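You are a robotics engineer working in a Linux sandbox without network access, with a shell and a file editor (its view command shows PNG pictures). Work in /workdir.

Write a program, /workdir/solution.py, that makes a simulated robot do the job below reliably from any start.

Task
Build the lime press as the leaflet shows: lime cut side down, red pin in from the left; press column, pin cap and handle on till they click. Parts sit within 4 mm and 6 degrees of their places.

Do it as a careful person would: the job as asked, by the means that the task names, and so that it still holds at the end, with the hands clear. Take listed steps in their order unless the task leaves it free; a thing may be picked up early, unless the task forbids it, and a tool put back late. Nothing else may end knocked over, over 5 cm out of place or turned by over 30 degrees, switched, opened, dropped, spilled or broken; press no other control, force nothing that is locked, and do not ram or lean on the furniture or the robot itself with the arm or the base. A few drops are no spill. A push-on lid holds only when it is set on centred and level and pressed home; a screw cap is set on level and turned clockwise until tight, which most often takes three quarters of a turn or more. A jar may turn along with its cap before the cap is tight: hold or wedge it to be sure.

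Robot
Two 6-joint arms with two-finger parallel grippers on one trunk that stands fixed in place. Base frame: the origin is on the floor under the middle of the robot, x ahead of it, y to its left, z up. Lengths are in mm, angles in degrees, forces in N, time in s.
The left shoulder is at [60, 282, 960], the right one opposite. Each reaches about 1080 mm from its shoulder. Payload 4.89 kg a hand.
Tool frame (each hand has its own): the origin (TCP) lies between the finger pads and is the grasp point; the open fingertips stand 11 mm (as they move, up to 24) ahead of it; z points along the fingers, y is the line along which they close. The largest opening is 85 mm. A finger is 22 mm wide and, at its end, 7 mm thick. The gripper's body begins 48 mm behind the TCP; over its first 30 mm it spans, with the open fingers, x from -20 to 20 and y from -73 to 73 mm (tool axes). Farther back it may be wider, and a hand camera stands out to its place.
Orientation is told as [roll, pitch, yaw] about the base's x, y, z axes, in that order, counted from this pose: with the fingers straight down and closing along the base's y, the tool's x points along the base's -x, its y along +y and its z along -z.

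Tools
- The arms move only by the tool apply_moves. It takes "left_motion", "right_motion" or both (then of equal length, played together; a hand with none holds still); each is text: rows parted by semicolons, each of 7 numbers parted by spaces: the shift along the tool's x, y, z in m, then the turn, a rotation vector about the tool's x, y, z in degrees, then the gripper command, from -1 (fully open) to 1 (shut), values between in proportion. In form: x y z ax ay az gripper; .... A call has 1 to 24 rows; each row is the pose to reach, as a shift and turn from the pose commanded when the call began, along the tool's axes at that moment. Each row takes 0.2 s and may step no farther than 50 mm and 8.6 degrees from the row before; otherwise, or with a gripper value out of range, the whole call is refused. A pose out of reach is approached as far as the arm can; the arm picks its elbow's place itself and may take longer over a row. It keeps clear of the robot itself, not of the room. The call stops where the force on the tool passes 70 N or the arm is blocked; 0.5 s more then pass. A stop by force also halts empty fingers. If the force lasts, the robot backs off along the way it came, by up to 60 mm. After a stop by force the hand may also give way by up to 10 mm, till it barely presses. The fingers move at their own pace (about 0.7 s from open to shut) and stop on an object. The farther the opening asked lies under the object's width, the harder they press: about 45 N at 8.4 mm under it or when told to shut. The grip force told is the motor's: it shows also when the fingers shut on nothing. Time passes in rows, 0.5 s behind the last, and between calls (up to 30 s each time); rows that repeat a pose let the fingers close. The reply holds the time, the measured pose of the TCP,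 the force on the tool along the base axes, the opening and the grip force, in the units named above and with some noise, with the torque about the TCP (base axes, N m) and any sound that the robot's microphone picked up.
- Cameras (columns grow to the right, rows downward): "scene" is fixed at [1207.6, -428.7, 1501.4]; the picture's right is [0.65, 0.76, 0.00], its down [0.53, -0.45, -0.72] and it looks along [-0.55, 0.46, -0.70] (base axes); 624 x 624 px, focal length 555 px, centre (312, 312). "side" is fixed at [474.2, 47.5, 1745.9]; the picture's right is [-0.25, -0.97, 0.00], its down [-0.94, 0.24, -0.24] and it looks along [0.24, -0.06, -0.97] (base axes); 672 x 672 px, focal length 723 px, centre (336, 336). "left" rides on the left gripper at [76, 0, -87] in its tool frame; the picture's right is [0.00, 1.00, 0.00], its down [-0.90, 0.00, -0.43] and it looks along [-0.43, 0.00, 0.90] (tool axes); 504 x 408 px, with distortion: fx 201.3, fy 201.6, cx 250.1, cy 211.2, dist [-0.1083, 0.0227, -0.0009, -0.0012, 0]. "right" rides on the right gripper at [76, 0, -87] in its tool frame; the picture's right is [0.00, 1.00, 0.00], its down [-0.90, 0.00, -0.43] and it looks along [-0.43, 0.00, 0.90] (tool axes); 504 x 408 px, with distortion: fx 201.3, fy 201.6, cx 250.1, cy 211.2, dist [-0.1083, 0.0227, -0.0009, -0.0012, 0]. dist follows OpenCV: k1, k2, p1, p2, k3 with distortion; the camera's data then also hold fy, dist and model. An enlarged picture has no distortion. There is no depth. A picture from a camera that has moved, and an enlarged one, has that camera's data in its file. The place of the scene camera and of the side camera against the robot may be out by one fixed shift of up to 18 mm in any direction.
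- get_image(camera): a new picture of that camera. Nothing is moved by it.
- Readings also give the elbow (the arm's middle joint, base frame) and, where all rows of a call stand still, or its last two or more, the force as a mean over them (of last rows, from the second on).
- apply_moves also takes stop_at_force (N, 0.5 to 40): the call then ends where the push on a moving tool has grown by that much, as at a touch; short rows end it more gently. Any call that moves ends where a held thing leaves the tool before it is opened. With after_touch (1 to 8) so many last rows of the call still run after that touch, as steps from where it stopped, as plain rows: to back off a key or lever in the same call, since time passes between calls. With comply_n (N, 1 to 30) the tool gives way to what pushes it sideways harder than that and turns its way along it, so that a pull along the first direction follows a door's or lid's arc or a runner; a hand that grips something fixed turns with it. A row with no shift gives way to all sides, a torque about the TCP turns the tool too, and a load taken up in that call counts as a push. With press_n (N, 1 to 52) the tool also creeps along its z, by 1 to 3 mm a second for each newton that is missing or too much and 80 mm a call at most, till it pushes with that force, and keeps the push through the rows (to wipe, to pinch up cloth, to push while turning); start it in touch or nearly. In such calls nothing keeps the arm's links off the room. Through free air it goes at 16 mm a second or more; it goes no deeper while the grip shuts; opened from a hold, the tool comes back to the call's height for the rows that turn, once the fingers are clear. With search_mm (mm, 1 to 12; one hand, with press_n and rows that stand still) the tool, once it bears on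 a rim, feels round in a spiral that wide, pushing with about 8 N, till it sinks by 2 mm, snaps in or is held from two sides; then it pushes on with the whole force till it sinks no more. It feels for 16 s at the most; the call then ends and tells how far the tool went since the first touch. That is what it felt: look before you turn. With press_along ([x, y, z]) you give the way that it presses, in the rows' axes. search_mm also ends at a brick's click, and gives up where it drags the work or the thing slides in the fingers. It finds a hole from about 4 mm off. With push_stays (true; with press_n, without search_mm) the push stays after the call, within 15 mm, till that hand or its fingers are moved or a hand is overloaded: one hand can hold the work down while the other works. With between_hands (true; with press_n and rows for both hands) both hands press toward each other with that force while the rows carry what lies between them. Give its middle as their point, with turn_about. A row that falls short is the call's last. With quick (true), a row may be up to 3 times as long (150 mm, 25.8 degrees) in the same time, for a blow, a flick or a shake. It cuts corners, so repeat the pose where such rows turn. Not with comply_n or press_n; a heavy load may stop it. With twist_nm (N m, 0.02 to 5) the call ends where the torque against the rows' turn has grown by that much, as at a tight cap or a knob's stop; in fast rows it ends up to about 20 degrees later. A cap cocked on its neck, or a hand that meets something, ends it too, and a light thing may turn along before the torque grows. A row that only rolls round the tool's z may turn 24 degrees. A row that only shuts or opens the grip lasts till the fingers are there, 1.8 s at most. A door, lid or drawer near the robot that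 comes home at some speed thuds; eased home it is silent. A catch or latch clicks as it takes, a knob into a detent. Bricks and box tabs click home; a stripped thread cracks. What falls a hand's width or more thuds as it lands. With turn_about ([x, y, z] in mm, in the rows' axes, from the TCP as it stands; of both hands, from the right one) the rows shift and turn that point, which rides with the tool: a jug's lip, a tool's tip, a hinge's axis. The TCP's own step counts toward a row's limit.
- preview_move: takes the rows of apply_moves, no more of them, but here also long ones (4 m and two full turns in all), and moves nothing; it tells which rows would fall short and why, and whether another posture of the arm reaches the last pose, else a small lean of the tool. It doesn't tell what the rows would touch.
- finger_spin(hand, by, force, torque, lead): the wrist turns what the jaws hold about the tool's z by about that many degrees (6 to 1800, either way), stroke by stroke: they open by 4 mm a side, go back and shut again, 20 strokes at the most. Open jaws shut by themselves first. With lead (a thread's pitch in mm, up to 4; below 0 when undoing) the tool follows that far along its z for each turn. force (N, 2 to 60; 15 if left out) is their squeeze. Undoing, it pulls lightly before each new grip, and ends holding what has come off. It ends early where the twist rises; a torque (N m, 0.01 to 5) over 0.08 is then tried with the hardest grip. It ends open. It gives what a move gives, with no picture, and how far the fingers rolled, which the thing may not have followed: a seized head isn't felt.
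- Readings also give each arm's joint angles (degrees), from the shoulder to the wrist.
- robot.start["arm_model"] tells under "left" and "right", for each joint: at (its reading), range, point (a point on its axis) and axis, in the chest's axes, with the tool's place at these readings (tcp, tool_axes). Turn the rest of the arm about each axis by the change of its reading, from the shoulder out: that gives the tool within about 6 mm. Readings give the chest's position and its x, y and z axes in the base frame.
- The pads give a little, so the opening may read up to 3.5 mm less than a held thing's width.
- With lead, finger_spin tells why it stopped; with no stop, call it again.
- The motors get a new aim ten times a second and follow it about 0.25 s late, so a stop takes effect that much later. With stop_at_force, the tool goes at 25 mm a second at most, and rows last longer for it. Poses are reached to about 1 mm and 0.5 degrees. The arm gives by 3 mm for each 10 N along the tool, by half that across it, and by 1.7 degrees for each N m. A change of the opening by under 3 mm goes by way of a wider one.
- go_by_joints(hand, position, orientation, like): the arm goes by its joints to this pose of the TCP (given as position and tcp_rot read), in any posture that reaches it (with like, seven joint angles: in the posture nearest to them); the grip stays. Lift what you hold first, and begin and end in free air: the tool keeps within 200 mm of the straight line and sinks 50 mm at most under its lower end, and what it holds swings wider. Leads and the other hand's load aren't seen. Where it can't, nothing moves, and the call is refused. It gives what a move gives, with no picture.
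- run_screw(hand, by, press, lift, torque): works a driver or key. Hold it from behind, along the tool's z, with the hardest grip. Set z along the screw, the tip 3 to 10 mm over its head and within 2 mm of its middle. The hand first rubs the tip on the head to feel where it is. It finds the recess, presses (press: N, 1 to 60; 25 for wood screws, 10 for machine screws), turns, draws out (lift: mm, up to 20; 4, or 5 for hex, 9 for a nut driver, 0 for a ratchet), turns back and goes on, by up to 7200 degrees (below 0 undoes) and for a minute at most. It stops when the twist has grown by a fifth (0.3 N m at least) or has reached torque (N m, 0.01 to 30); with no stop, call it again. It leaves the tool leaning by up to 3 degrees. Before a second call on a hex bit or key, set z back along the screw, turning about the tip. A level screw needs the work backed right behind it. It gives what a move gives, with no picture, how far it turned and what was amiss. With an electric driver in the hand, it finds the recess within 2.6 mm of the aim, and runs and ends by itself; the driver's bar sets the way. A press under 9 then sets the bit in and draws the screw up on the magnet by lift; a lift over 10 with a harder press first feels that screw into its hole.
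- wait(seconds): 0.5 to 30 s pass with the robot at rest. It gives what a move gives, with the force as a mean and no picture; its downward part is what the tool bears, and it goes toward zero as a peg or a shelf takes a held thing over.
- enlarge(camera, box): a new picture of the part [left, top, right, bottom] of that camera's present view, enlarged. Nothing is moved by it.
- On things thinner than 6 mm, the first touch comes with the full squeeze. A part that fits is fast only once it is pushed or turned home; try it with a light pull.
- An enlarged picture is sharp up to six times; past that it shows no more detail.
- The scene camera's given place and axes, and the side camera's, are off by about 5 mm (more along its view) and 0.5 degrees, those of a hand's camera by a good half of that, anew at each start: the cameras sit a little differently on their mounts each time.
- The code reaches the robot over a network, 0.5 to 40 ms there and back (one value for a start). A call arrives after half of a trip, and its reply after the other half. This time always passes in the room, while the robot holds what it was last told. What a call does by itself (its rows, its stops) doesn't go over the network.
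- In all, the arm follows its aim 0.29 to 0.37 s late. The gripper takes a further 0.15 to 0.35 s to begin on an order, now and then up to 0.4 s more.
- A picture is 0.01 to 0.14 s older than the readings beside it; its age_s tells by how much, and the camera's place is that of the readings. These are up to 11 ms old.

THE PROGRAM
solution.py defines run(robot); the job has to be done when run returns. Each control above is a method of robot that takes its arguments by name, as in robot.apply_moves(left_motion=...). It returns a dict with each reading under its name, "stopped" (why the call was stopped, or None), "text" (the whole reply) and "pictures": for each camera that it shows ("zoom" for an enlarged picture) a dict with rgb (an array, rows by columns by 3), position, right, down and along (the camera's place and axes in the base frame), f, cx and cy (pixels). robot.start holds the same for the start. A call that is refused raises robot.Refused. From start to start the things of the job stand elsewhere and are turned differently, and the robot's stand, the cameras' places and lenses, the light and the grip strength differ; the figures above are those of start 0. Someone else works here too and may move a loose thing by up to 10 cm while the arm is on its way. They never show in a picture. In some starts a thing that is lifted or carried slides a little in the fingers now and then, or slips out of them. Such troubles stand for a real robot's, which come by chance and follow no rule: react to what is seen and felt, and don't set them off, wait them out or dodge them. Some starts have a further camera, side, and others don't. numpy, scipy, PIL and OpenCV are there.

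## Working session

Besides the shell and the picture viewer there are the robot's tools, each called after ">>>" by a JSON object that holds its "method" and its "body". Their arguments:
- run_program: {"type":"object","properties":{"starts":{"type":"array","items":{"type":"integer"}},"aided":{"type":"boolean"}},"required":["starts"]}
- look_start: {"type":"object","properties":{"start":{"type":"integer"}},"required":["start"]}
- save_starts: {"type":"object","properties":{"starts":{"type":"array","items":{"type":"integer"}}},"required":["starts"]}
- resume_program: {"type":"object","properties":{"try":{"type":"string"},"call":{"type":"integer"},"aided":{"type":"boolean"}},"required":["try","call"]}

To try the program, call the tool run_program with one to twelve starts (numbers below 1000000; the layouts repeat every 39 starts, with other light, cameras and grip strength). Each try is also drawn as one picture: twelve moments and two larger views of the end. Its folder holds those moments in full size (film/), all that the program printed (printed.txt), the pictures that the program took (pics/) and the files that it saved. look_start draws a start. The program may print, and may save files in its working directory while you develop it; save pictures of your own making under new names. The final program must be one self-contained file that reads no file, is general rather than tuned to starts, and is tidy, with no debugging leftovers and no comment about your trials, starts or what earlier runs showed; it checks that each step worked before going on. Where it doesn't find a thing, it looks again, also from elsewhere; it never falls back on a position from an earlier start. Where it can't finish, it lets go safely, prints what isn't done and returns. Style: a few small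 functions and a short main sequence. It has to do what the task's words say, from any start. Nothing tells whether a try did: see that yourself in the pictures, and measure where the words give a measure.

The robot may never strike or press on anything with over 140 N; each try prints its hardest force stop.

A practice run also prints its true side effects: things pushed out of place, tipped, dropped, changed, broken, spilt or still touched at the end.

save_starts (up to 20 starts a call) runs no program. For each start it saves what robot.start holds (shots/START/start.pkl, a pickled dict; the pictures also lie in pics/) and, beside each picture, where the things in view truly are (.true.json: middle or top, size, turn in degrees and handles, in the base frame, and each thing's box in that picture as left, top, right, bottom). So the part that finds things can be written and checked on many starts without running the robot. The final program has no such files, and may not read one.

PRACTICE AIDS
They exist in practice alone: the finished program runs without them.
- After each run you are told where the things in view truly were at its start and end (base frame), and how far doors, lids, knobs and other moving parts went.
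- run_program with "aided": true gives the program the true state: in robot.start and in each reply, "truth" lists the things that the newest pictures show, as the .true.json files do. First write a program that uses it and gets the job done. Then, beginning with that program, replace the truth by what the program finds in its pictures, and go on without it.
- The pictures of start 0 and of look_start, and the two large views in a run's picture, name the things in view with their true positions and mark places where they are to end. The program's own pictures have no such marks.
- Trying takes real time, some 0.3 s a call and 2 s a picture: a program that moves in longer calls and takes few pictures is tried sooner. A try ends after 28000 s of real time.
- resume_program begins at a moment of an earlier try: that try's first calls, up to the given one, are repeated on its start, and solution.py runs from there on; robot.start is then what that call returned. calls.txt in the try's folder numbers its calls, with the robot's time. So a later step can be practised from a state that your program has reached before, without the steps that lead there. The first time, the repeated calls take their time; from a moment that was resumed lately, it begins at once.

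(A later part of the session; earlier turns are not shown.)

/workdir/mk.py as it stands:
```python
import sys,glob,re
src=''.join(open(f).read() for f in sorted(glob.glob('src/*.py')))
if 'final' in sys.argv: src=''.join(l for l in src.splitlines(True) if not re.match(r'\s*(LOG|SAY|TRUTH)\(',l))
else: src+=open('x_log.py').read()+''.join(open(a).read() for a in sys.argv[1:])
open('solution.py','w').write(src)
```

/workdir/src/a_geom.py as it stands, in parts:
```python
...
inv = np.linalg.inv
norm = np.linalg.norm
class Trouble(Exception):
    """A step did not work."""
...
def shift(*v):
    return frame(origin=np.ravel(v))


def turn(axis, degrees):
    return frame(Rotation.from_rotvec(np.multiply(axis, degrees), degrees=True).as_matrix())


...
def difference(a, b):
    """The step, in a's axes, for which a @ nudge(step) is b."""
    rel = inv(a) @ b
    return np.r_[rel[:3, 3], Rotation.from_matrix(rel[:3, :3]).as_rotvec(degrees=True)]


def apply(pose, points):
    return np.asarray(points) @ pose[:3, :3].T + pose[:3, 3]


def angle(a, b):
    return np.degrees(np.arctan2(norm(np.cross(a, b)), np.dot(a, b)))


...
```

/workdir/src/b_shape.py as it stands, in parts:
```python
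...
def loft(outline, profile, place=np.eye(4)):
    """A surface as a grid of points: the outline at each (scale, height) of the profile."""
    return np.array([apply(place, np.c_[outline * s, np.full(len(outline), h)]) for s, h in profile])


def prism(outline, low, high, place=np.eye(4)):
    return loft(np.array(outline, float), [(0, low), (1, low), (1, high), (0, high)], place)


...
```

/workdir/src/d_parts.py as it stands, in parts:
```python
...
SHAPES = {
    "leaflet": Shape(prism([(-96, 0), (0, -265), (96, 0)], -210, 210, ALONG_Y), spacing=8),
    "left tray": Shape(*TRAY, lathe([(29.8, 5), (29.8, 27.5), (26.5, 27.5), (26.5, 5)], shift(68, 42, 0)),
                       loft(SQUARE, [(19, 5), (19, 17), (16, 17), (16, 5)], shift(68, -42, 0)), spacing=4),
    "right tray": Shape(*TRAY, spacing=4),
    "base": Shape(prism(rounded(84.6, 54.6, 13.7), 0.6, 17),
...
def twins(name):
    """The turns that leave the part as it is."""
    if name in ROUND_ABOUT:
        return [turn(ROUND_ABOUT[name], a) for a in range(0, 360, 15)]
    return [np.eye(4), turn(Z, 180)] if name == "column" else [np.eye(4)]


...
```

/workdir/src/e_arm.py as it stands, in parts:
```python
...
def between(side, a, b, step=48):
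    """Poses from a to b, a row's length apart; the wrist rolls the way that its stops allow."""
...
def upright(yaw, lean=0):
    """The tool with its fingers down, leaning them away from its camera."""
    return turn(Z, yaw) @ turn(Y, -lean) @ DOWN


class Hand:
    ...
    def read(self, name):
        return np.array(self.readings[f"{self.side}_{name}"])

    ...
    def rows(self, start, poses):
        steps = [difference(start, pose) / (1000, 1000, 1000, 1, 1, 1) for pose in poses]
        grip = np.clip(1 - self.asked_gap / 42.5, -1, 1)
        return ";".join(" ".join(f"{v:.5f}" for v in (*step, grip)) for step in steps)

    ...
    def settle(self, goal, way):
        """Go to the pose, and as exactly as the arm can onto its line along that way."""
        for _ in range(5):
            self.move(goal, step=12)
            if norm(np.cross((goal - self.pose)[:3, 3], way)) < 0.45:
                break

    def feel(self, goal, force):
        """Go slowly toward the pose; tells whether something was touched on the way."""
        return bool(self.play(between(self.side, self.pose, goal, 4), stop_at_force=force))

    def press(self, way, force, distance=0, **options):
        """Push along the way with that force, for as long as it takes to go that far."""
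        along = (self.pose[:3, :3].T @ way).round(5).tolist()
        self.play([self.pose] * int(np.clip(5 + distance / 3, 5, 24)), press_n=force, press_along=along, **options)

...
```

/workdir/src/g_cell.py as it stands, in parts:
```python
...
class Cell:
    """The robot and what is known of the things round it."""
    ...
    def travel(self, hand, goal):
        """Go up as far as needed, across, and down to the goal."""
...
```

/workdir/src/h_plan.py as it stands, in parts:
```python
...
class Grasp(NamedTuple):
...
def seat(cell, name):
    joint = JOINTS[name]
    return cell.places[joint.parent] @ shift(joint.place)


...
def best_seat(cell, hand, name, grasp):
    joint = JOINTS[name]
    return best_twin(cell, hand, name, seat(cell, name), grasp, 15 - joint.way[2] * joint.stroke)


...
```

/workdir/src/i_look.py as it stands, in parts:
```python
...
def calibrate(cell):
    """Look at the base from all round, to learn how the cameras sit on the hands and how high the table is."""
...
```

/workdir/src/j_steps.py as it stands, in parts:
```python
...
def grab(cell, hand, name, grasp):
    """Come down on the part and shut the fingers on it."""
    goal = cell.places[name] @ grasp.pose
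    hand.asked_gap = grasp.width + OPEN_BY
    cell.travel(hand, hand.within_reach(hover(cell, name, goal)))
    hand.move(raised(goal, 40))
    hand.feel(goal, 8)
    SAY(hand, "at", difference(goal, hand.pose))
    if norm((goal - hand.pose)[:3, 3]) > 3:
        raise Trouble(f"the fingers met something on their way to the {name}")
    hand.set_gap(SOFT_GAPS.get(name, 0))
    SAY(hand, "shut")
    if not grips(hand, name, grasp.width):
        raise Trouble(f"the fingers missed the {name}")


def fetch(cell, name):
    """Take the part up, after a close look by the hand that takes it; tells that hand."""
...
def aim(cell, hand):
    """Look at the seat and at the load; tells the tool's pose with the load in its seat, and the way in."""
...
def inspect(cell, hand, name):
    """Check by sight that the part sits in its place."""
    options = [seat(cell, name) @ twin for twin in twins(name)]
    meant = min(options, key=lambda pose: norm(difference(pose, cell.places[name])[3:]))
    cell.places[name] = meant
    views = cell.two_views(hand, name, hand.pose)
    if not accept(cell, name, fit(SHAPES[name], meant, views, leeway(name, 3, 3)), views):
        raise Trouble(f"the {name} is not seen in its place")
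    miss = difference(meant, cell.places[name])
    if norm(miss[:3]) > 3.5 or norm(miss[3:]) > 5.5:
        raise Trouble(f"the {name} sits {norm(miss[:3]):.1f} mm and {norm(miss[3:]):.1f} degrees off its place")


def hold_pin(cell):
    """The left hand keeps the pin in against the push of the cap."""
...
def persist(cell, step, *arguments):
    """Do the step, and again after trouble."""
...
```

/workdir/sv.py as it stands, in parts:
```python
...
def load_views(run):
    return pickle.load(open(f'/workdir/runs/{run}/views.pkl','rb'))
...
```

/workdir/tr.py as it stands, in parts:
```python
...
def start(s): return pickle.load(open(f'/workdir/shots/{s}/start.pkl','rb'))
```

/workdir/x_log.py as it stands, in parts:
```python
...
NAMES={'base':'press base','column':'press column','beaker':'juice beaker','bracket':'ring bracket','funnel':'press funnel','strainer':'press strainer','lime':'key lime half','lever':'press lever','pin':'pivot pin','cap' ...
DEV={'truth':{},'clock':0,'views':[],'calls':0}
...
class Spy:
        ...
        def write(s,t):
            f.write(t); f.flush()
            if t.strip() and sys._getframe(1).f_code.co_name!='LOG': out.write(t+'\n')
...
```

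View /workdir/v/sv.png

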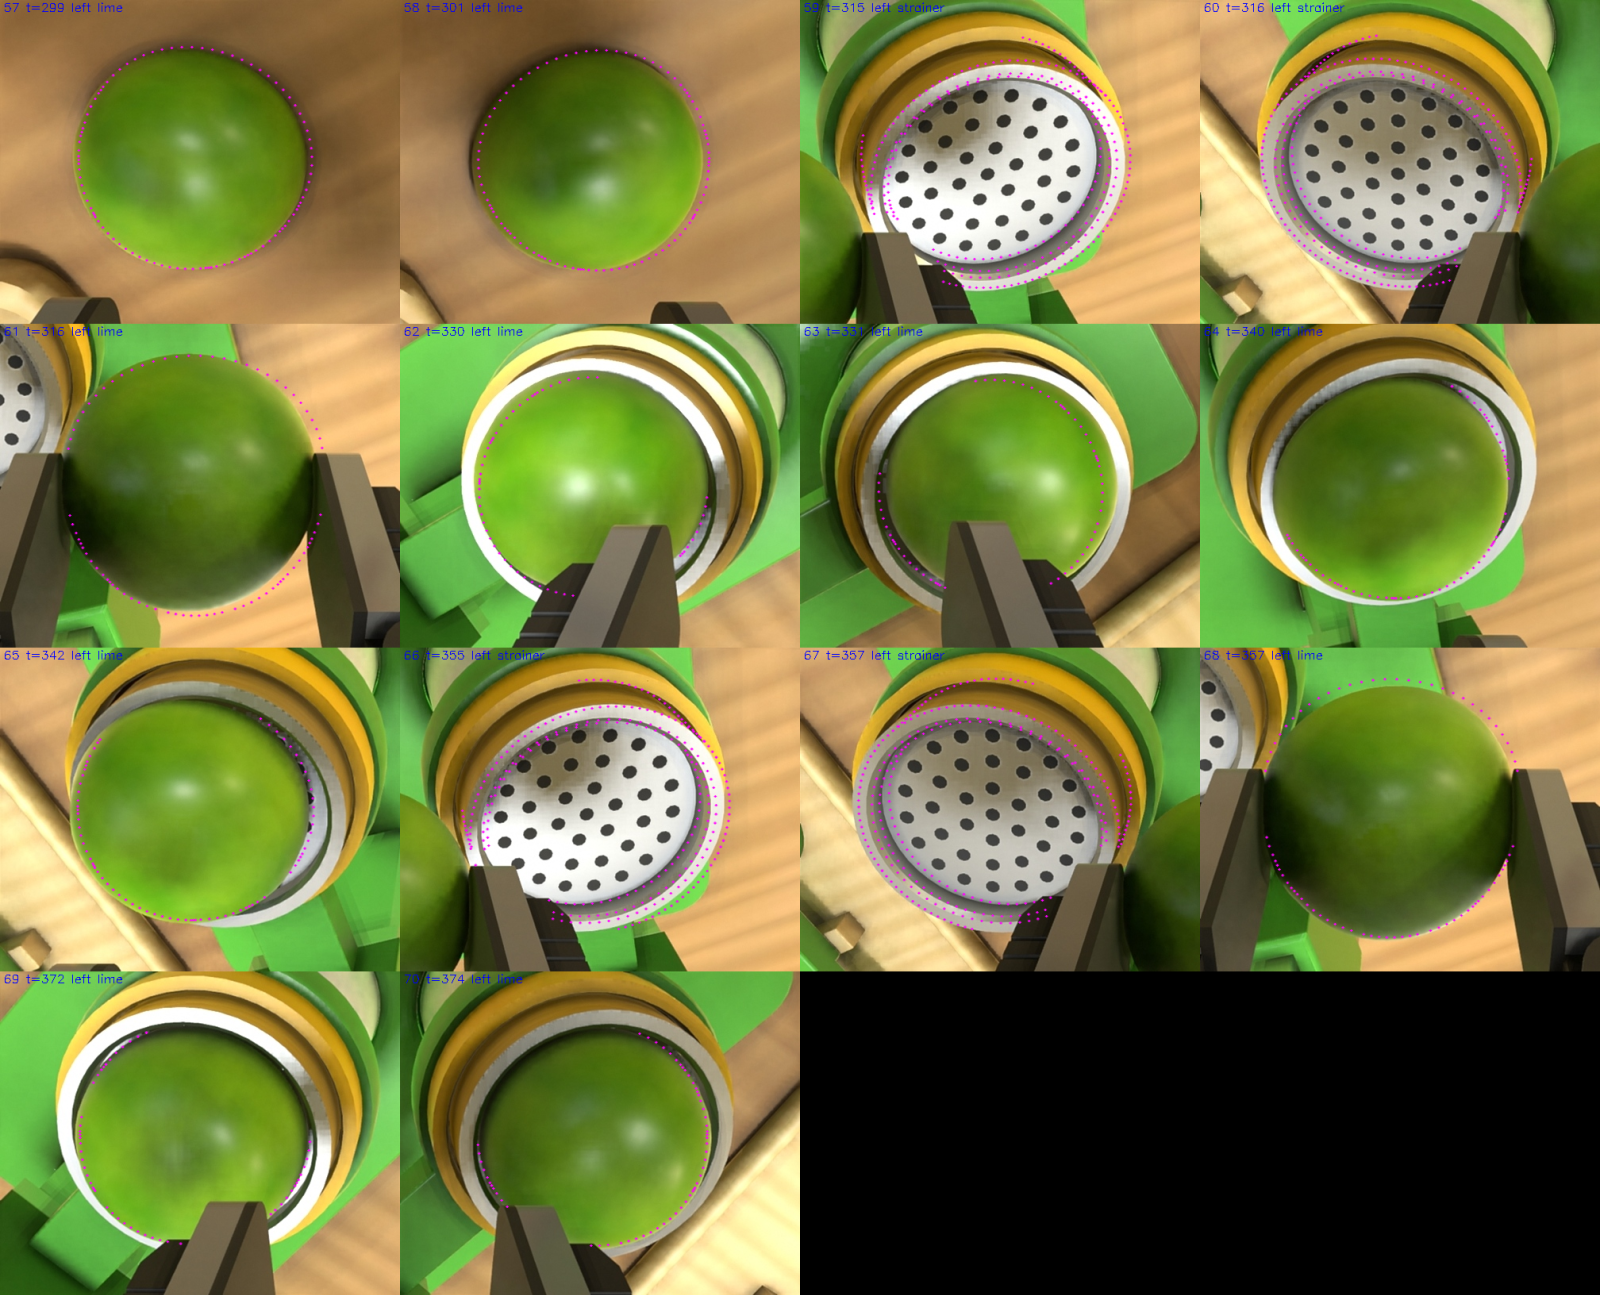

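```bash
cd /workdir && cat > hv.py <<'EOF'
import sys
from sv import *
for run in sys.argv[1:]:
    print(run)
    V=load_views(run)
    for v in V:
        if v['load'] and v['name']==v['load']:
            n=v['name']; t=v['truth'][NAMES[n]]; p=v['things'][n]; pts=SHAPES[n].points; c=apply(p,(pts.min(0)+pts.max(0))/2)
            hp=v['hands'][v['side']][0]
            ax={'pin':1,'cap':1,'handle':0,'lever':0}.get(n,2)
            print('  %.0f %-9s %s truth-model base'%(v['clock'],n,v['side'][0]),(t['centre']-c).round(1),'tilt true',t['tilt'],'model %.0f'%angle(p[:3,ax],Z),'gap',v['hands'][v['side']][1])
EOF
python3 hv.py 028_start0 028_start38 028_start21 028_start32; grep -v "vs truth\|^ *[0-9]* find " runs/028_start21/log.txt | cut -c1-180 | sed -n 3,200p
```

```text
028_start0
  108 column    l truth-model base [-0.8  0.9  0.4] tilt true 0 model 0 gap 29.7
  152 beaker    r truth-model base [ 0.9  0.7 -0.9] tilt true 0 model 0 gap 49.2
  193 bracket   l truth-model base [ 0.  -1.6  1. ] tilt true 0 model 0 gap 38.7
  238 funnel    l truth-model base [-1.4  0.4  0.6] tilt true 1 model 1 gap 58.9
  276 strainer  r truth-model base [ 0.8  0.4 -0.9] tilt true 1 model 1 gap 51.2
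  316 lime      l truth-model base [-0.9  0.5 -1.8] tilt true 2 model 2 gap 39.2
  357 lime      l truth-model base [ 0.4  1.5 -1.6] tilt true 8 model 2 gap 38.8
  398 lever     r truth-model base [ 0.9 -0.3  0.6] tilt true 90 model 90 gap 11.9
  434 pin       l truth-model base [-0.8  1.3  0.9] tilt true 90 model 90 gap 21.7
  484 cap       r truth-model base [-0.4  0.1  0.1] tilt true 90 model 90 gap 21.7
  515 cap       r truth-model base [ 0.7  2.5 -1.4] tilt true 90 model 90 gap 21.7
  580 cap       r truth-model base [ 0.4 -0.8 -0.2] tilt true 90 model 90 gap 21.8
  613 cap       r truth-model base [ 1.4  1.9 -0.4] tilt true 90 model 90 gap 21.8
  676 cap       r truth-model base [-0.3 -0.2  0.4] tilt true 90 model 90 gap 21.8
028_start38
  104 column    l truth-model base [-0.8 -0.4  0.2] tilt true 0 model 0 gap 30.3
  150 beaker    r truth-model base [-0.3  0.1 -0.5] tilt true 0 model 0 gap 50.3
  187 bracket   l truth-model base [ 0.1 -0.1  0.9] tilt true 0 model 0 gap 39.3
  240 funnel    r truth-model base [-0.1 -0.1 -0.7] tilt true 2 model 1 gap 58.6
  281 strainer  r truth-model base [-1.  -0.2 -0.4] tilt true 0 model 1 gap 51.0
  323 lime      r truth-model base [ 0.1  0.2 -3.1] tilt true 2 model 2 gap 39.0
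  356 lever     r truth-model base [-0.5  0.4  0.2] tilt true 90 model 90 gap 11.9
  395 pin       l truth-model base [-0.4 -0.   0.4] tilt true 90 model 90 gap 21.7
  451 cap       r truth-model base [-0.6  0.  -0.9] tilt true 90 model 90 gap 21.8
  492 cap       r truth-model base [ 0.6  1.  -1.9] tilt true 92 model 90 gap 21.8
028_start21
  115 column    l truth-model base [ 0.6  0.9 -0. ] tilt true 1 model 0 gap 29.9
  188 beaker    r truth-model base [-0.1 -0.5 -0.9] tilt true 0 model 0 gap 50.0
  232 bracket   l truth-model base [-0.6 -0.5  1.2] tilt true 1 model 0 gap 39.3
  281 funnel    l truth-model base [ 0.9  0.2 -0.5] tilt true 1 model 1 gap 58.3
  326 strainer  r truth-model base [-0.4 -0.1 -1.7] tilt true 5 model 0 gap 49.7
028_start32
  118 column    l truth-model base [-0.   0.9 -0.8] tilt true 0 model 0 gap 30.3
  64 plan column left 1.6 tilt 10
  98   seen column [ 0.5 -0.7 -0.3  0.1 -0.2  1.9] [0.41 0.44]
  98 plan column left 1.6 tilt 10
 106    at l [ 0.6  0.2 -0.3  0.5 -0.1  0.2] F [-0.2, -0.8, -0.7] gap 42.8   #57
 108    shut l F [-0.2, -0.1, 0.5] gap 29.9   #58
 115   seen base [-0.1 -1.1 -0.6 -0.   0.   0.1] [0.64 0.54]
 115   held column [ 0.5  0.4 -0.   0.2 -0.2 -0. ] [ 0.5  0.6  0.   0.3 -0.1 -0.3] [0.41 0.45]
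 122    feel l [-0.5  0.2  1.4  0.2  0.3  0. ] F [-0.2, -0.3, -2.0] gap 29.9 stopped in row 5 (left hand): the force on the tool changed   #70
 124    press l [-0.2 -0.1  0.3 -0.1  0.4  0.1] F [-1.9, 1.0, 3.6] gap 29.9  ['heard: snap'] #71
 133   seen column [-0.1  0.1  0.2 -0.1  0.2  0.4] [0.41 0.40]
 133 plan beaker right 2.0 tilt 20
 146   seen beaker [-1.1 -0.4 -1.8 -0.2 -0.2  0. ] [0.56 0.55]
 146 plan beaker right 2.0 tilt 20
 156    at r [-2.9  2.1 -0.5 -0.1  0.2  0.3] F [0.2, -0.8, 0.0] gap 62.4   #88
add part: the fingers met something on their way to the beaker
 161 plan beaker right 2.0 tilt 20
 168   seen beaker [ 0.2 -0.1 -0.   0.2 -0.3 -0. ] [0.58 0.67]
 168 plan beaker right 2.0 tilt 20
 177    at r [-0.7  1.1 -1.1 -0.1 -0.1  0. ] F [0.0, 0.1, 0.6] gap 62.3   #99
 180    shut r F [-0.1, -0.4, -0.6] gap 50.0   #100
 188   seen base [ 0.9  0.7  0.2  0.  -0.  -0.3] [0.58 0.34]
 188   held beaker [-0.   0.1  0.2  0.1  0.1 -0. ] [-0.3  0.2  0.6  0.1  0.2 -0. ] [0.63 0.68]
 195    feel r [-0.3 -0.2  0.5  0.  -0.3 -0.3] F [0.0, 0.9, 1.0] gap 50.0 stopped in row 3 (right hand): the force on the tool changed  #111
 201   seen beaker [-0.2 -0.4  0.4  0.  -0.2  0. ] [0.53 0.59]
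 201 plan bracket left 1.9 tilt 0
 212   seen bracket [ 0.6 -0.2 -0.3  0.2  0.1 -0.1] [0.54 0.51]
 212 plan bracket left 1.9 tilt 0
 219    at l [-0.8 -0.6  0.1  0.1  0.1  0. ] F [-0.3, 0.1, 0.8] gap 52.5   #127
 221    shut l F [-0.7, 0.2, 0.8] gap 39.3   #128
 232   seen column [ 0.  -0.2  0.4 -0.  -0.   0.1] [0.32 0.45]
 232   held bracket [-0.3 -0.7 -0.   0.   0.1  0.1] [-1.3 -1.   0.6 -0.4  0.2 -0.5] [0.51 0.56]
 244    feel l [-0.2 -0.1  1.8  0.1  0.  -0.2] F [-0.9, -0.1, -1.6] gap 39.3 stopped in row 19 (left hand): the force on the tool changed  #143
 251   seen bracket [ 0.7 -0.6  0.9 -0.1 -1.3 -0.1] [0.58 0.49]
 251 plan funnel left 1.4 tilt 10
 262   seen funnel [ 1.8 -0.5 -1.2  0.3  0.4  0. ] [0.43 0.62]
 262 plan funnel left 1.3 tilt 10
 271    at l [ 0.9  0.6  0.3 -0.1  0.1 -0.2] F [0.8, -0.8, 0.0] gap 72.0   #158
 273    shut l F [0.5, 0.5, 0.2] gap 58.3   #159
 281   seen bracket [-0.4  0.6 -0.5  0.  -0.  -0.1] [0.61 0.58]
 281   held funnel [-0.  -0.3  0.  -0.2 -0.   0. ] [-0.1 -0.4  0.1 -0.9 -0.1  0.1] [0.63 0.68]
 287    feel l [ 0.5 -0.1  0.7  0.3 -0.2  0.5] F [-0.6, 0.3, 0.0] gap 58.3 stopped in row 5 (left hand): the force on the tool changed   #170
 295   seen funnel [ 0.8 -0.3 -0.3 -0.2 -0.5 -0. ] [0.68 0.70]
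 295 plan strainer right 2.4 tilt 20
 308   seen strainer [ 0.9 -1.1  0.2 -0.  -0.4 -0. ] [0.56 0.54]
 308 plan strainer right 2.5 tilt 20
 315    at r [-0.  -1.9  0.4  0.3 -0.3 -0.5] F [-0.4, -0.2, 0.0] gap 64.2   #189
 318    shut r F [-1.0, 0.0, -0.4] gap 49.7   #190
 326   seen funnel [ 0.5  0.8  0.4  0.   0.  -0. ] [0.78 0.73]
 326   held strainer [-0.1  0.  -0.1  0.   0.  -0. ] [ 0.2  0.1  1.7  0.2  4.2 -0.1] [0.45 0.67]
 335    feel r [ 0.2  0.3 -0.  -0.3  0.1 -0.3] F [-0.1, 1.0, 3.0] gap 49.7   #205
 341   seen strainer [ 0.4  0.5  0.2  0.2 -0.2 -0. ] [0.63 0.62]
 341 plan lime left 1.4 tilt 10
 356   seen lime [-0.6 -0.8 -0.8 -0.2 -0.3 -0. ] [0.57 0.58]
 356 plan lime left 1.4 tilt 10
 366    at l [-0.4  1.3  1.1  0.2 -0.1  0.1] F [-0.1, 0.8, 0.1] gap 55.3   #223
 368    shut l F [-0.5, -0.3, 0.4] gap 39.3   #224
 373    ! stopped in row 13 (left hand): the held thing left the tool; the commanded pose is now the measured one #226
add part: the left hand did not arrive (stopped in row 13 (left hand): the held thing left the tool; the commanded pose is now the measured one)
add part: the lime is nowhere to be seen
add part: the lime is nowhere to be seen
add part: the lime is nowhere to be seen
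add part: the lime is nowhere to be seen
Stopped: too many attempts. Not done: lime, lever, pin, cap, handle
clock 586 cpu 110
```

```bash
cd /workdir && grep -v "^ *[0-9]* find " runs/028_start32/log.txt | cut -c1-180 | sed -n 17,200p
```

```text
  90      vs truth cap [ 1.8 -0.7 -3.2] 87 tilt 90
  90 wall -777.5492263038722
  90 plan column left 1.4 tilt 0
 105   seen column [ 2.8 -0.6 -2.5  0.  -0.   1.2] [0.45 0.48]
 105      vs truth column [-0.5  0.6  1.2] 0 tilt 0
 105 plan column left 1.4 tilt 0
 112    at l [-0.6 -0.9  0.2  0.3 -0.1 -0. ] F [-0.1, 0.2, 0.1] gap 43.3   #70
 114    shut l F [0.7, 0.7, 0.3] gap 30.3   #71
 118   seen base [ 0.  -0.3  0.6  0.  -0.  -0.2] [0.57 0.57]
 118      vs truth base [0.1 0.4 0.3] 0 tilt 0
 118   held column [-0.4  0.4 -0.1  0.1  0.1  0. ] [-0.4  1.  -0.3 -0.  -0.  -0.2] [0.22 0.51]
 124    feel l [-0.5  0.6  0.2  0.2  0.3 -0.3] F [-3.6, -0.1, -3.6] gap 30.3 stopped in row 5 (left hand): the force on the tool changed  ['heard: snap'] #81
 130   seen column [-0.4  0.2 -0.1  0.   0.  -0.4] [0.41 0.44]
 130      vs truth column [-0.1  0.3  0.8] 0 tilt 0
 137   seen column [ 0.   0.5 -0.  -0.  -0.  -0.1] [0.43 0.27]
 137      vs truth column [-0.2  0.8  0.8] 0 tilt 0
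 143    at l [ 0.2  1.3 -1.8 -0.1 -0.3 -0.3] F [1.1, 1.3, 0.0] gap 43.2   #94
 145    shut l F [-3.1, 1.4, 0.2] gap 30.0   #95
 150    ! heard: pop #96
 154    turned l F [2.0, -2.1, 0.5] gap 34.6  ['heard: snap'] #97
 155    pressed l F [-1.7, 1.7, 16.9] gap 34.6   #98
 158    ! heard: pop #100
 163   seen base [  1.6  12.4   0.2  -0.4   0.3 -12.5] [0.62 0.55]
 163      vs truth base [ 0.5  0.6 -0.1] 0 tilt 0
 163 plan beaker left 2.0 tilt 20
add part: no room for the left hand
 176 plan beaker left 2.0 tilt 20
add part: no room for the left hand
 185 plan beaker left 2.0 tilt 20
add part: no room for the left hand
 194 plan beaker left 2.0 tilt 20
add part: no room for the left hand
 202 plan beaker left 2.0 tilt 20
add part: no room for the left hand
Stopped: too many attempts. Not done: beaker, bracket, funnel, strainer, lime, lever, pin, cap, handle
clock 216 cpu 75
```

```bash
cd /workdir && cp -r src old/src3 && python3 - <<'EOF'
import re
def sub(f,a,b):
    s=open(f).read(); assert s.count(a)==1,(f,a,s.count(a)); open(f,'w').write(s.replace(a,b))
sub('src/b_shape.py','''    return loft(np.array(outline, float), [(0, low), (1, low), (1, high), (0, high)], place)''','''    middle = np.mean(outline, 0)
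    return loft(outline - middle, [(0, low), (1, low), (1, high), (0, high)], place @ shift(*middle, 0))''')
sub('src/j_steps.py','''    options = [seat(cell, name) @ twin for twin in twins(name)]
    meant = min(options, key=lambda pose: norm(difference(pose, cell.places[name])[3:]))
    cell.places[name] = meant
''','''    cell.places[name] = meant = seat(cell, name)
''')
sub('src/j_steps.py','''    if norm((goal - hand.pose)[:3, 3]) > 3:
        raise Trouble(f"the fingers met''','''    if (hand.pose - goal)[2, 3] > 3:
        raise Trouble(f"the fingers met''')
EOF
cat > x_aid.py <<'EOF'

def from_truth(T):
    P={}
    for n,k in NAMES.items():
        if k not in T: continue
        t=T[k]; c=np.array(t['centre'],float); foot=t['foot_top_z'][0]; R=turn(Z,t['yaw']+90)
        if n in('pin','cap','handle','lever'):
            if n in('pin','cap'): R=turn(Z,t['yaw']-90)
            P[n]=shift(c)@R@shift({'pin':(0,14,0),'cap':(0,8,0),'handle':(35,0,0),'lever':(57,0,4.5)}[n])
            if n=='cap' and P[n][1,1]<0: P[n]=shift(c)@R@turn(Z,180)@shift(0,8,0)
        elif n=='funnel': P[n]=shift(c[0],c[1],c[2]-16)
        else: P[n]=shift(c[0],c[1],745 if foot>743 else 740)@R@shift(43.5*(n=='bracket'),0,0)
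    return P
def aided_cell(robot):
    cell=Cell(robot); DEV['truth'].update({t['name']:t for t in robot.start['truth']})
    cell.places=from_truth(DEV['truth']); cell.table=740
    cell.hands['right'].wall=cell.places['right tray'][1,3]-400
    calibrate(cell)
    return cell
def true(robot,*names):
    robot.get_image(camera='scene')
    return [(n,DEV['truth'][NAMES[n]]['centre'],DEV['truth'][NAMES[n]]['yaw'],DEV['truth'][NAMES[n]]['tilt']) for n in names]
EOF
cat > e10.py <<'EOF'

def _run(robot):
    cell=aided_cell(robot); L,R=cell.hands['left'],cell.hands['right']
    for n in('column','pin'): persist(cell,add_part,n)
    print(true(robot,'base','column','pin'))
    fetch(cell,'cap'); hold_pin(cell)
    hold=R.hold; aim(cell,R); R.hold=hold
    ax=cell.places['column'][:3,:3]; way=ax[:,1]
    goal=best_seat(cell,R,'cap',Grasp(inv(R.hold),22))[1]@inv(R.hold)
    cell.travel(R,shift(-25*way)@goal); R.settle(shift(-15*way)@goal,way)
    p0={L:L.pose,R:goal}; R.clicked=L.clicked=False
    def st(tag):
        r=robot.wait(seconds=0.6); L.readings.update(r)
        print(tag+' '+' '.join([f"{h.side[0]} d={(h.pose-p0[h])[:3,3]@ax} F={h.read('ft_force')@ax}" for h in (L,R)])+f' click {R.clicked|L.clicked}')
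        return R.clicked|L.clicked
    st('start')
    R.feel(shift(2*way)@goal,5)
    if not st('feel'):
        R.press(way,5,12)
        if not st('p5'):
            R.press(way,8)
            if not st('p8'):
                for f in (10,15,20,30):
                    L.press(-way,f-2,push_stays=True); R.press(way,f+2)
                    if st('both %d'%f): break
    print(true(robot,'column','pin','cap'))
EOF
python3 mk.py x_aid.py e10.py
```

```text
(no output)
```

>>> {"method": "run_program", "body": {"starts": [0,38,21,2], "aided": true}}

```text
start 0: the program ran to its end; ended at 179 s after 125 calls; force stops 0; side effects: lp pin is still touched; lp cap is still touched; picture: runs/030_start0/film.png
truly, at the start (base frame, mm): press base middle [803.0, 11.0, 749.0], turned -101.0 degrees; juice beaker middle [814.0, -309.0, 766.0], turned -137.0 degrees; ring bracket middle [732.0, 260.0, 762.0], turned 98.0 degrees; press funnel middle [952.0, 211.0, 756.0], turned -95.0 degrees; press strainer middle [706.0, -361.0, 748.0], turned -83.0 degrees; key lime half middle [635.0, -40.0, 751.0], turned -61.0 degrees; press lever middle [801.0, -125.0, 759.0], turned -90.0 degrees; pivot pin middle [702.0, 161.0, 756.0], turned 90.0 degrees; press column middle [638.0, 41.0, 812.0], turned 52.0 degrees; pin cap middle [674.0, -135.0, 756.0], turned 92.0 degrees; lever handle middle [702.0, -185.0, 757.0], turned -90.0 degrees; left press parts tray middle [762.0, 210.0, 754.0], turned -90.0 degrees; right press parts tray middle [762.0, -180.0, 748.0], turned -90.0 degrees
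truly, at the end (base frame, mm): press base middle [803.0, 11.0, 749.0], turned -101.0 degrees; juice beaker middle [814.0, -309.0, 766.0], turned -137.0 degrees; ring bracket middle [732.0, 260.0, 762.0], turned 98.0 degrees; press funnel middle [952.0, 211.0, 756.0], turned -95.0 degrees; press strainer middle [706.0, -361.0, 748.0], turned -83.0 degrees; key lime half middle [635.0, -40.0, 751.0], turned -61.0 degrees; press lever middle [802.0, -125.0, 759.0], turned -90.0 degrees; pivot pin middle [858.0, 2.0, 879.0], turned -9.0 degrees; press column middle [857.0, 0.0, 818.0], turned 79.0 degrees; pin cap middle [853.0, -22.0, 878.0], turned -27.0 degrees; lever handle middle [703.0, -185.0, 757.0], turned -90.0 degrees; right press parts tray middle [763.0, -180.0, 748.0], turned -90.0 degrees; left press parts tray middle [762.0, 210.0, 754.0], turned -90.0 degrees; lime press leaflet middle [1108.0, 45.0, 873.0], turned -93.0 degrees
[('base', [803.0, 11.0, 749.0], -101.0, 0), ('column', [857.0, 1.0, 818.0], 79.0, 0), ('pin', [857.0, 2.0, 878.0], -12.0, 90)]
start l d=[-0.   0.   0.2] F=[-0.9  5.5 -0.4] r d=[ -0.1 -15.5  -0.4] F=[ 0.1 -0.6  1.1] click False
feel l d=[0.  0.4 0.1] F=[0.2 0.5 0.6] r d=[ 0.6 -2.1 -0.2] F=[-0.7 -0.1 -0.4] click False
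p5 l d=[-0.   1.7  0.1] F=[0.  3.5 0.9] r d=[ 0.8 -0.7  0.1] F=[ 0.4 -4.2  0. ] click False
p8 l d=[-0.   1.7  0.1] F=[-0.7  3.9  0.1] r d=[ 0.9 -0.6  0.1] F=[-0.3 -7.4  0. ] click False
both 10 l d=[-0.   1.5  0.2] F=[-2.   7.5  0.3] r d=[ 1.  -0.5  0.2] F=[ -1.2 -12.3   0.1] click False
both 15 l d=[-0.   0.7  0.3] F=[-2.  14.1  0.3] r d=[ 1.  -0.4  0.1] F=[ -1.6 -15.1   1.2] click True
[('column', [857.0, 0.0, 818.0], 79.0, 0), ('pin', [858.0, 2.0, 879.0], -9.0, 91), ('cap', [853.0, -22.0, 878.0], -27.0, 89)]
clock 179 cpu 11

start 38: the program ran to its end; ended at 205 s after 140 calls; force stops 0; side effects: lp pin is still touched; lp cap is still touched; picture: runs/030_start38/film.png
truly, at the start (base frame, mm): press base middle [657.0, 21.0, 749.0], turned -95.0 degrees; juice beaker middle [668.0, -355.0, 766.0], turned -107.0 degrees; ring bracket middle [564.0, 250.0, 762.0], turned -90.0 degrees; press funnel middle [507.0, -16.0, 756.0], turned 114.0 degrees; press strainer middle [582.0, -332.0, 748.0], turned -105.0 degrees; key lime half middle [461.0, -136.0, 751.0], turned 76.0 degrees; press lever middle [651.0, -125.0, 759.0], turned -90.0 degrees; pivot pin middle [552.0, 161.0, 756.0], turned 90.0 degrees; press column middle [708.0, 338.0, 812.0], turned -83.0 degrees; pin cap middle [524.0, -135.0, 756.0], turned 92.0 degrees; lever handle middle [552.0, -185.0, 757.0], turned -90.0 degrees; left press parts tray middle [612.0, 210.0, 754.0], turned -90.0 degrees; right press parts tray middle [612.0, -180.0, 748.0], turned -90.0 degrees
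truly, at the end (base frame, mm): press base middle [657.0, 21.0, 749.0], turned -95.0 degrees; juice beaker middle [668.0, -355.0, 766.0], turned -107.0 degrees; ring bracket middle [564.0, 250.0, 762.0], turned -90.0 degrees; press funnel middle [507.0, -16.0, 756.0], turned 114.0 degrees; press strainer middle [582.0, -332.0, 748.0], turned -105.0 degrees; key lime half middle [461.0, -136.0, 751.0], turned 76.0 degrees; press lever middle [651.0, -125.0, 759.0], turned -90.0 degrees; pivot pin middle [712.0, 18.0, 879.0], turned 87.0 degrees; press column middle [712.0, 16.0, 818.0], turned -96.0 degrees; pin cap middle [710.0, -7.0, 879.0], turned 170.0 degrees; lever handle middle [552.0, -185.0, 757.0], turned -90.0 degrees; left press parts tray middle [612.0, 210.0, 754.0], turned -90.0 degrees; right press parts tray middle [612.0, -180.0, 748.0], turned -90.0 degrees; lime press leaflet middle [947.0, -90.0, 873.0], turned -103.0 degrees
add part: the column is not seen in the hand
add part: the column is not seen in the hand
[('base', [657.0, 21.0, 749.0], -95.0, 0), ('column', [712.0, 16.0, 818.0], -96.0, 0), ('pin', [712.0, 17.0, 878.0], -10.0, 90)]
start l d=[0. 0. 0.] F=[-1.9  4.8  1.1] r d=[  0.  -15.1  -0.2] F=[ 0.4  0.2 -0.3] click False
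feel l d=[ 0.4  0.2 -0.5] F=[ 1.2  0.8 -0.4] r d=[ 0.7 -2.2 -0.9] F=[-0.3 -0.6 -0.1] click False
p5 l d=[ 0.6  1.4 -0.1] F=[0.3 4.7 0.3] r d=[ 1.  -0.6 -0.4] F=[ 0.5 -4.5 -0.5] click False
p8 l d=[ 0.5  1.6 -0.1] F=[0.  4.7 0. ] r d=[ 1.  -0.4 -0.4] F=[-1.2 -9.3  0.2] click False
both 10 l d=[ 0.9  0.8 -0. ] F=[0.2 9.  0.4] r d=[ 1.1 -0.1 -0.4] F=[  0.6 -10.7  -0.2] click True
[('column', [712.0, 16.0, 818.0], -96.0, 0), ('pin', [712.0, 18.0, 879.0], 87.0, 90), ('cap', [710.0, -7.0, 879.0], 170.0, 90)]
clock 205 cpu 15

start 21: the program ran to its end; ended at 347 s after 354 calls; force stops 0; side effects: none; picture: runs/030_start21/film.png
truly, at the start (base frame, mm): press base middle [753.0, 25.0, 749.0], turned -92.0 degrees; juice beaker middle [877.0, -171.0, 766.0], turned 54.0 degrees; ring bracket middle [664.0, 250.0, 762.0], turned -90.0 degrees; press funnel middle [673.0, 378.0, 756.0], turned 109.0 degrees; press strainer middle [829.0, -307.0, 748.0], turned -89.0 degrees; key lime half middle [607.0, -16.0, 751.0], turned -86.0 degrees; press lever middle [751.0, -125.0, 759.0], turned -90.0 degrees; pivot pin middle [652.0, 161.0, 756.0], turned 90.0 degrees; press column middle [594.0, 81.0, 812.0], turned 41.0 degrees; pin cap middle [624.0, -135.0, 756.0], turned 94.0 degrees; lever handle middle [652.0, -185.0, 757.0], turned -90.0 degrees; right press parts tray middle [712.0, -180.0, 748.0], turned -90.0 degrees; left press parts tray middle [712.0, 210.0, 754.0], turned -90.0 degrees
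truly, at the end (base frame, mm): press base middle [753.0, 25.0, 749.0], turned -92.0 degrees; juice beaker middle [877.0, -171.0, 766.0], turned 54.0 degrees; ring bracket middle [663.0, 250.0, 762.0], turned -90.0 degrees; press funnel middle [673.0, 378.0, 756.0], turned 109.0 degrees; press strainer middle [829.0, -307.0, 748.0], turned -89.0 degrees; key lime half middle [607.0, -16.0, 751.0], turned -86.0 degrees; press lever middle [751.0, -125.0, 759.0], turned -90.0 degrees; pivot pin middle [810.0, 51.0, 785.0], turned -90.0 degrees; press column middle [808.0, 23.0, 818.0], turned 88.0 degrees; pin cap middle [624.0, -135.0, 756.0], turned 94.0 degrees; lever handle middle [652.0, -185.0, 757.0], turned -90.0 degrees; lime press leaflet middle [1035.0, 100.0, 873.0], turned -96.0 degrees; right press parts tray middle [712.0, -180.0, 748.0], turned -90.0 degrees; left press parts tray middle [712.0, 210.0, 754.0], turned -90.0 degrees
add part: the pin is not seen in its place
add part: the pin is nowhere to be seen
add part: the pin is nowhere to be seen
add part: the pin is nowhere to be seen
add part: the pin is nowhere to be seen
Traceback (most recent call last):
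  File "solution.py", line 1316, in run
    try: _run(Spy(robot))
         ~~~~^^^^^^^^^^^^
  File "solution.py", line 1345, in _run
    for n in('column','pin'): persist(cell,add_part,n)
                              ~~~~~~~^^^^^^^^^^^^^^^^^
  File "solution.py", line 1258, in persist
    raise Trouble("too many attempts")
<run_path>.Trouble: too many attempts

clock 347 cpu 45

start 2: the program ran to its end; ended at 370 s after 355 calls; force stops 0; side effects: none; picture: runs/030_start2/film.png
truly, at the start (base frame, mm): press base middle [764.0, -50.0, 749.0], turned -92.0 degrees; juice beaker middle [769.0, -276.0, 771.0], turned 104.0 degrees; ring bracket middle [664.0, 200.0, 762.0], turned -90.0 degrees; press funnel middle [780.0, 202.0, 762.0], turned -90.0 degrees; press strainer middle [601.0, -396.0, 748.0], turned 99.0 degrees; key lime half middle [725.0, -404.0, 751.0], turned -75.0 degrees; press lever middle [751.0, -175.0, 759.0], turned -90.0 degrees; pivot pin middle [652.0, 111.0, 756.0], turned 90.0 degrees; press column middle [771.0, 302.0, 812.0], turned -7.0 degrees; pin cap middle [624.0, -185.0, 756.0], turned 96.0 degrees; lever handle middle [652.0, -235.0, 757.0], turned -90.0 degrees; left press parts tray middle [712.0, 160.0, 754.0], turned -90.0 degrees; right press parts tray middle [712.0, -230.0, 748.0], turned -90.0 degrees
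truly, at the end (base frame, mm): press base middle [764.0, -50.0, 749.0], turned -92.0 degrees; juice beaker middle [769.0, -276.0, 771.0], turned 104.0 degrees; ring bracket middle [661.0, 200.0, 762.0], turned -90.0 degrees; press funnel middle [778.0, 201.0, 762.0], turned -90.0 degrees; press strainer middle [601.0, -396.0, 748.0], turned 99.0 degrees; key lime half middle [725.0, -404.0, 751.0], turned -75.0 degrees; press lever middle [751.0, -175.0, 759.0], turned -90.0 degrees; pivot pin middle [820.0, -65.0, 879.0], turned 94.0 degrees; press column middle [820.0, -60.0, 819.0], turned -92.0 degrees; pin cap middle [624.0, -185.0, 756.0], turned 96.0 degrees; lever handle middle [652.0, -235.0, 757.0], turned -90.0 degrees; lime press leaflet middle [1049.0, 26.0, 873.0], turned -80.0 degrees; left press parts tray middle [709.0, 160.0, 754.0], turned -90.0 degrees; right press parts tray middle [712.0, -230.0, 748.0], turned -90.0 degrees
add part: the pin is not seen in its place
add part: the pin is nowhere to be seen
add part: the pin is nowhere to be seen
add part: the pin is nowhere to be seen
add part: the pin is nowhere to be seen
Traceback (most recent call last):
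  File "solution.py", line 1316, in run
    try: _run(Spy(robot))
         ~~~~^^^^^^^^^^^^
  File "solution.py", line 1345, in _run
    for n in('column','pin'): persist(cell,add_part,n)
                              ~~~~~~~^^^^^^^^^^^^^^^^^
  File "solution.py", line 1258, in persist
    raise Trouble("too many attempts")
<run_path>.Trouble: too many attempts

clock 370 cpu 65
```

```bash
cd /workdir && for r in 21 2; do echo == $r; grep -v "^ *[0-9]* find \|calibrated" runs/030_start$r/log.txt | cut -c1-200 | sed -n 1,36p; done; grep "held col" runs/030_start38/log.txt; python3 hv.py 030_start21 030_start2
```

```text
== 21
  37      vs truth base [-0.   0.8  0.1] 0 tilt 0
  37 plan column left 1.5 tilt 10
  48   seen column [ 0.3 -0.7  0.2  0.1 -0.2  0.4] [0.34 0.48]
  48      vs truth column [-0.7 -0.5  0.6] 0 tilt 0
  48 plan column left 1.6 tilt 10
  56    at l [-0.2  0.1 -0.6  0.3  0.1  0.2] F [-0.9, 0.5, 0.5] gap 43.0   #32
  58    shut l F [-0.1, 2.1, 2.6] gap 29.8   #33
  65   seen base [-0.3 -1.1 -0.3  0.   0.   0.1] [0.67 0.57]
  65      vs truth base [-0.4 -0.3 -0.1] 0 tilt 0
  65   held column [ 0.6 -0.1 -0.1 -0.1 -0.2  0. ] [ 1.  -0.1 -0.5 -0.2 -0.1 -0.1] [0.37 0.45]
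  73    feel l [ 0.1  0.   9.6  0.   0.2 -0.2] F [1.5, -0.3, -3.3] gap 29.8 stopped in row 4 (left hand): the force on the tool changed   #47
  75    press l [-0.7  0.3 -0.1  0.   0.2 -0.2] F [3.4, 0.5, 5.4] gap 29.8  ['heard: snap'] #48
  83   seen column [ 0.5  0.2 -0.3  0.1 -0.3 -0.1] [0.46 0.39]
  83      vs truth column [-0.2  0.2  0.1] 0 tilt 0
  83 plan pin left 5.5 tilt 28
  90   seen pin [-1.   0.2  0.2  0.5 -0.   0.4] [0.67 0.65]
  90      vs truth pin [-1.  0.  0.] 0 tilt 90
  90 plan pin left 5.1 tilt 27
  97    at l [ 0.7 -0.5  0.3  0.1 -0.1  0.3] F [0.0, -0.3, -0.1] gap 35.4   #63
  98    shut l F [-0.5, 0.2, 0.8] gap 21.8   #64
 105   seen column [-0.1 -0.3  0.   0.   0.1 -0. ] [0.39 0.51]
 105      vs truth column [-0.2 -0.1  0.1] 0 tilt 0
 105   held pin [-0.  0. -0. -0.  0. -0.] [-7.9 -0.5  6.1 -0.  20.  -0.1] [0.36 0.53]
 117    feel l [ 1.5  2.3  0.9 -0.5  0.2  0.3] F [-0.5, -0.2, -0.1] gap 21.8 stopped in row 12 (left hand): the force on the tool changed  #78
 118    ! heard: thud #79
 123   seen pin [ 0.1 -0.2  0.8  0.1  0.  -0. ] [0.12 0.12]
add part: the pin is not seen in its place
add part: the pin is nowhere to be seen
add part: the pin is nowhere to be seen
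add part: the pin is nowhere to be seen
add part: the pin is nowhere to be seen
Traceback (most recent call last):
  File "solution.py", line 1316, in run
    try: _run(Spy(robot))
         ~~~~^^^^^^^^^^^^
  File "solution.py", line 1345, in _run
== 2
  40      vs truth base [-0.3 -0.6  0.1] 0 tilt 0
  40 plan column left 2.4 tilt 10
  52   seen column [-0.3 -0.5  0.1 -0.1  0.2 -0.5] [0.49 0.50]
  52      vs truth column [ 0.3 -0.1  0.5] -1 tilt 0
  52 plan column left 2.4 tilt 10
  58    at l [-0.3 -1.  -2.  -0.3 -0.  -0.4] F [1.1, -0.4, -0.2] gap 43.5   #37
  60    shut l F [-1.3, 1.2, 0.7] gap 29.9   #38
  66   seen base [ 0.4  0.1 -0.2 -0.   0.   0.1] [0.70 0.70]
  66      vs truth base [ 0.1 -0.4 -0.1] 0 tilt 0
  66   held column [-0.6 -0.3  0.  -0.1  0.2 -0. ] [-0.9 -0.3  0.2 -0.2 -0.2 -0.2] [0.44 0.47]
  73    feel l [ 0.   0.5  0.8 -0.  -0.3  0. ] F [-1.0, 0.3, -3.1] gap 29.9 stopped in row 4 (left hand): the force on the tool changed   #48
  74    press l [ 0.2 -0.4 -0.3 -0.2 -0.3 -0. ] F [-5.4, 4.4, 5.1] gap 29.9  ['heard: snap'] #49
  83   seen column [-0.2 -0.1 -0.2 -0.   0.3  0.2] [0.43 0.49]
  83      vs truth column [ 0.4 -0.5  0.3] 0 tilt 0
  83 plan pin left 5.4 tilt 28
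  88   seen pin [ 0.3 -1.3 -0.   1.  -0.  -0.1] [0.70 0.69]
  88      vs truth pin [ 0.3 -1.5 -0.3] 0 tilt 90
  88 plan pin left 5.0 tilt 27
  94    at l [ 0.3 -4.9  0.4 -0.1 -0.1 -0.2] F [0.1, -0.7, 0.2] gap 35.1   #64
  95    shut l F [1.8, 0.2, 1.4] gap 21.5   #65
 101   seen column [-0.4 -0.5  0.4  0.  -0.1 -0. ] [0.50 0.53]
 101      vs truth column [-0.1 -1.   0.6] 0 tilt 0
 101   held pin [-0.1  0.1 -0.1 -0.   0.  -0. ] [ 2.1  0.  -3.6 -0.3  0.5 -0.5] [0.49 0.60]
 113    feel l [-0.1  3.8  0.9 -0.   0.2  0.2] F [-0.2, 2.1, 0.3] gap 21.5 stopped in row 12 (left hand): the force on the tool changed  #79
 115    press l [0.1 3.5 1.  0.4 0.2 0.1] F [-2.4, 9.5, 1.0] gap 21.5   #80
 125    ! heard: pop #81
 125    ! stopped in row 5 (left hand): it sank and bears again, or is held from two sides; the commanded pose is now the measured one #81
 125    search l [  0.6 -13.    4.5   0.9  -2.4   1.3] F [-0.8, 2.4, 0.7] gap 21.5 stopped in row 5 (left hand): it sank and bears again, or is ['the left tool went since the first touch: [-1.2, -16.5
 133   seen pin [ 0.7 -0.7  1.1 -0.2 -0.  -0.1] [0.19 0.12]
add part: the pin is not seen in its place
add part: the pin is nowhere to be seen
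add part: the pin is nowhere to be seen
add part: the pin is nowhere to be seen
add part: the pin is nowhere to be seen
Traceback (most recent call last):
  File "solution.py", line 1316, in run
  61   held column [ 0.1 -0.2  0.1 -0.1 -0.   0. ] [-5.7 -0.1  7.6 -0.2 -0.   0.4] [0.20 0.28]
030_start21
  65 column    l truth-model base [-0.7  0.7 -0.4] tilt true 0 model 0 gap 29.8
  105 pin       l truth-model base [0.1 0.1 0.8] tilt true 91 model 90 gap 21.8
030_start2
  66 column    l truth-model base [ 0.3  0.3 -0.1] tilt true 0 model 0 gap 29.9
  101 pin       l truth-model base [-0.1  1.4  0.4] tilt true 90 model 90 gap 21.5
```

```bash
cd /workdir && cat > e11.py <<'EOF'

def _run(robot):
    cell=Cell(robot); h=cell.hands['left']; aim=h.pose
    def play(poses,**o):
        nonlocal aim
        for i in range(0,len(poses),24):
            r=robot.apply_moves(left_motion=h.rows(aim,poses[i:i+24]),**o); aim=poses[i:i+24][-1]; h.readings.update(r)
            if r['stopped']: print(r['stopped'])
    def err(): return (h.pose-aim)[:3,3]
    def go(goal,step=48,**o):
        play(between('left',aim,goal,step)+[goal],**o); e=[err()]
        for k in range(3): h.readings.update(robot.wait(seconds=0.5+k)); e.append(err())
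        print(str(goal[:3,3].round())+' step %d '%step+' '.join(map(str,e))+' rot '+str(difference(aim,h.pose)[3:]))
    for p,yaw,lean in (((652,130,950),-90,28),((800,300,950),0,0),((500,0,950),60,10),((652,130,950),-90,28)):
        g=shift(p)@upright(yaw,lean)
        go(g); go(shift(100,0,0)@g); go(shift(50,0,-10)@g); go(shift(50,0,-15)@g); go(shift(50,0,-55)@g,4,stop_at_force=8); go(shift(50.7,0.7,-55)@g)
EOF
python3 mk.py e11.py
```

```text
(no output)
```

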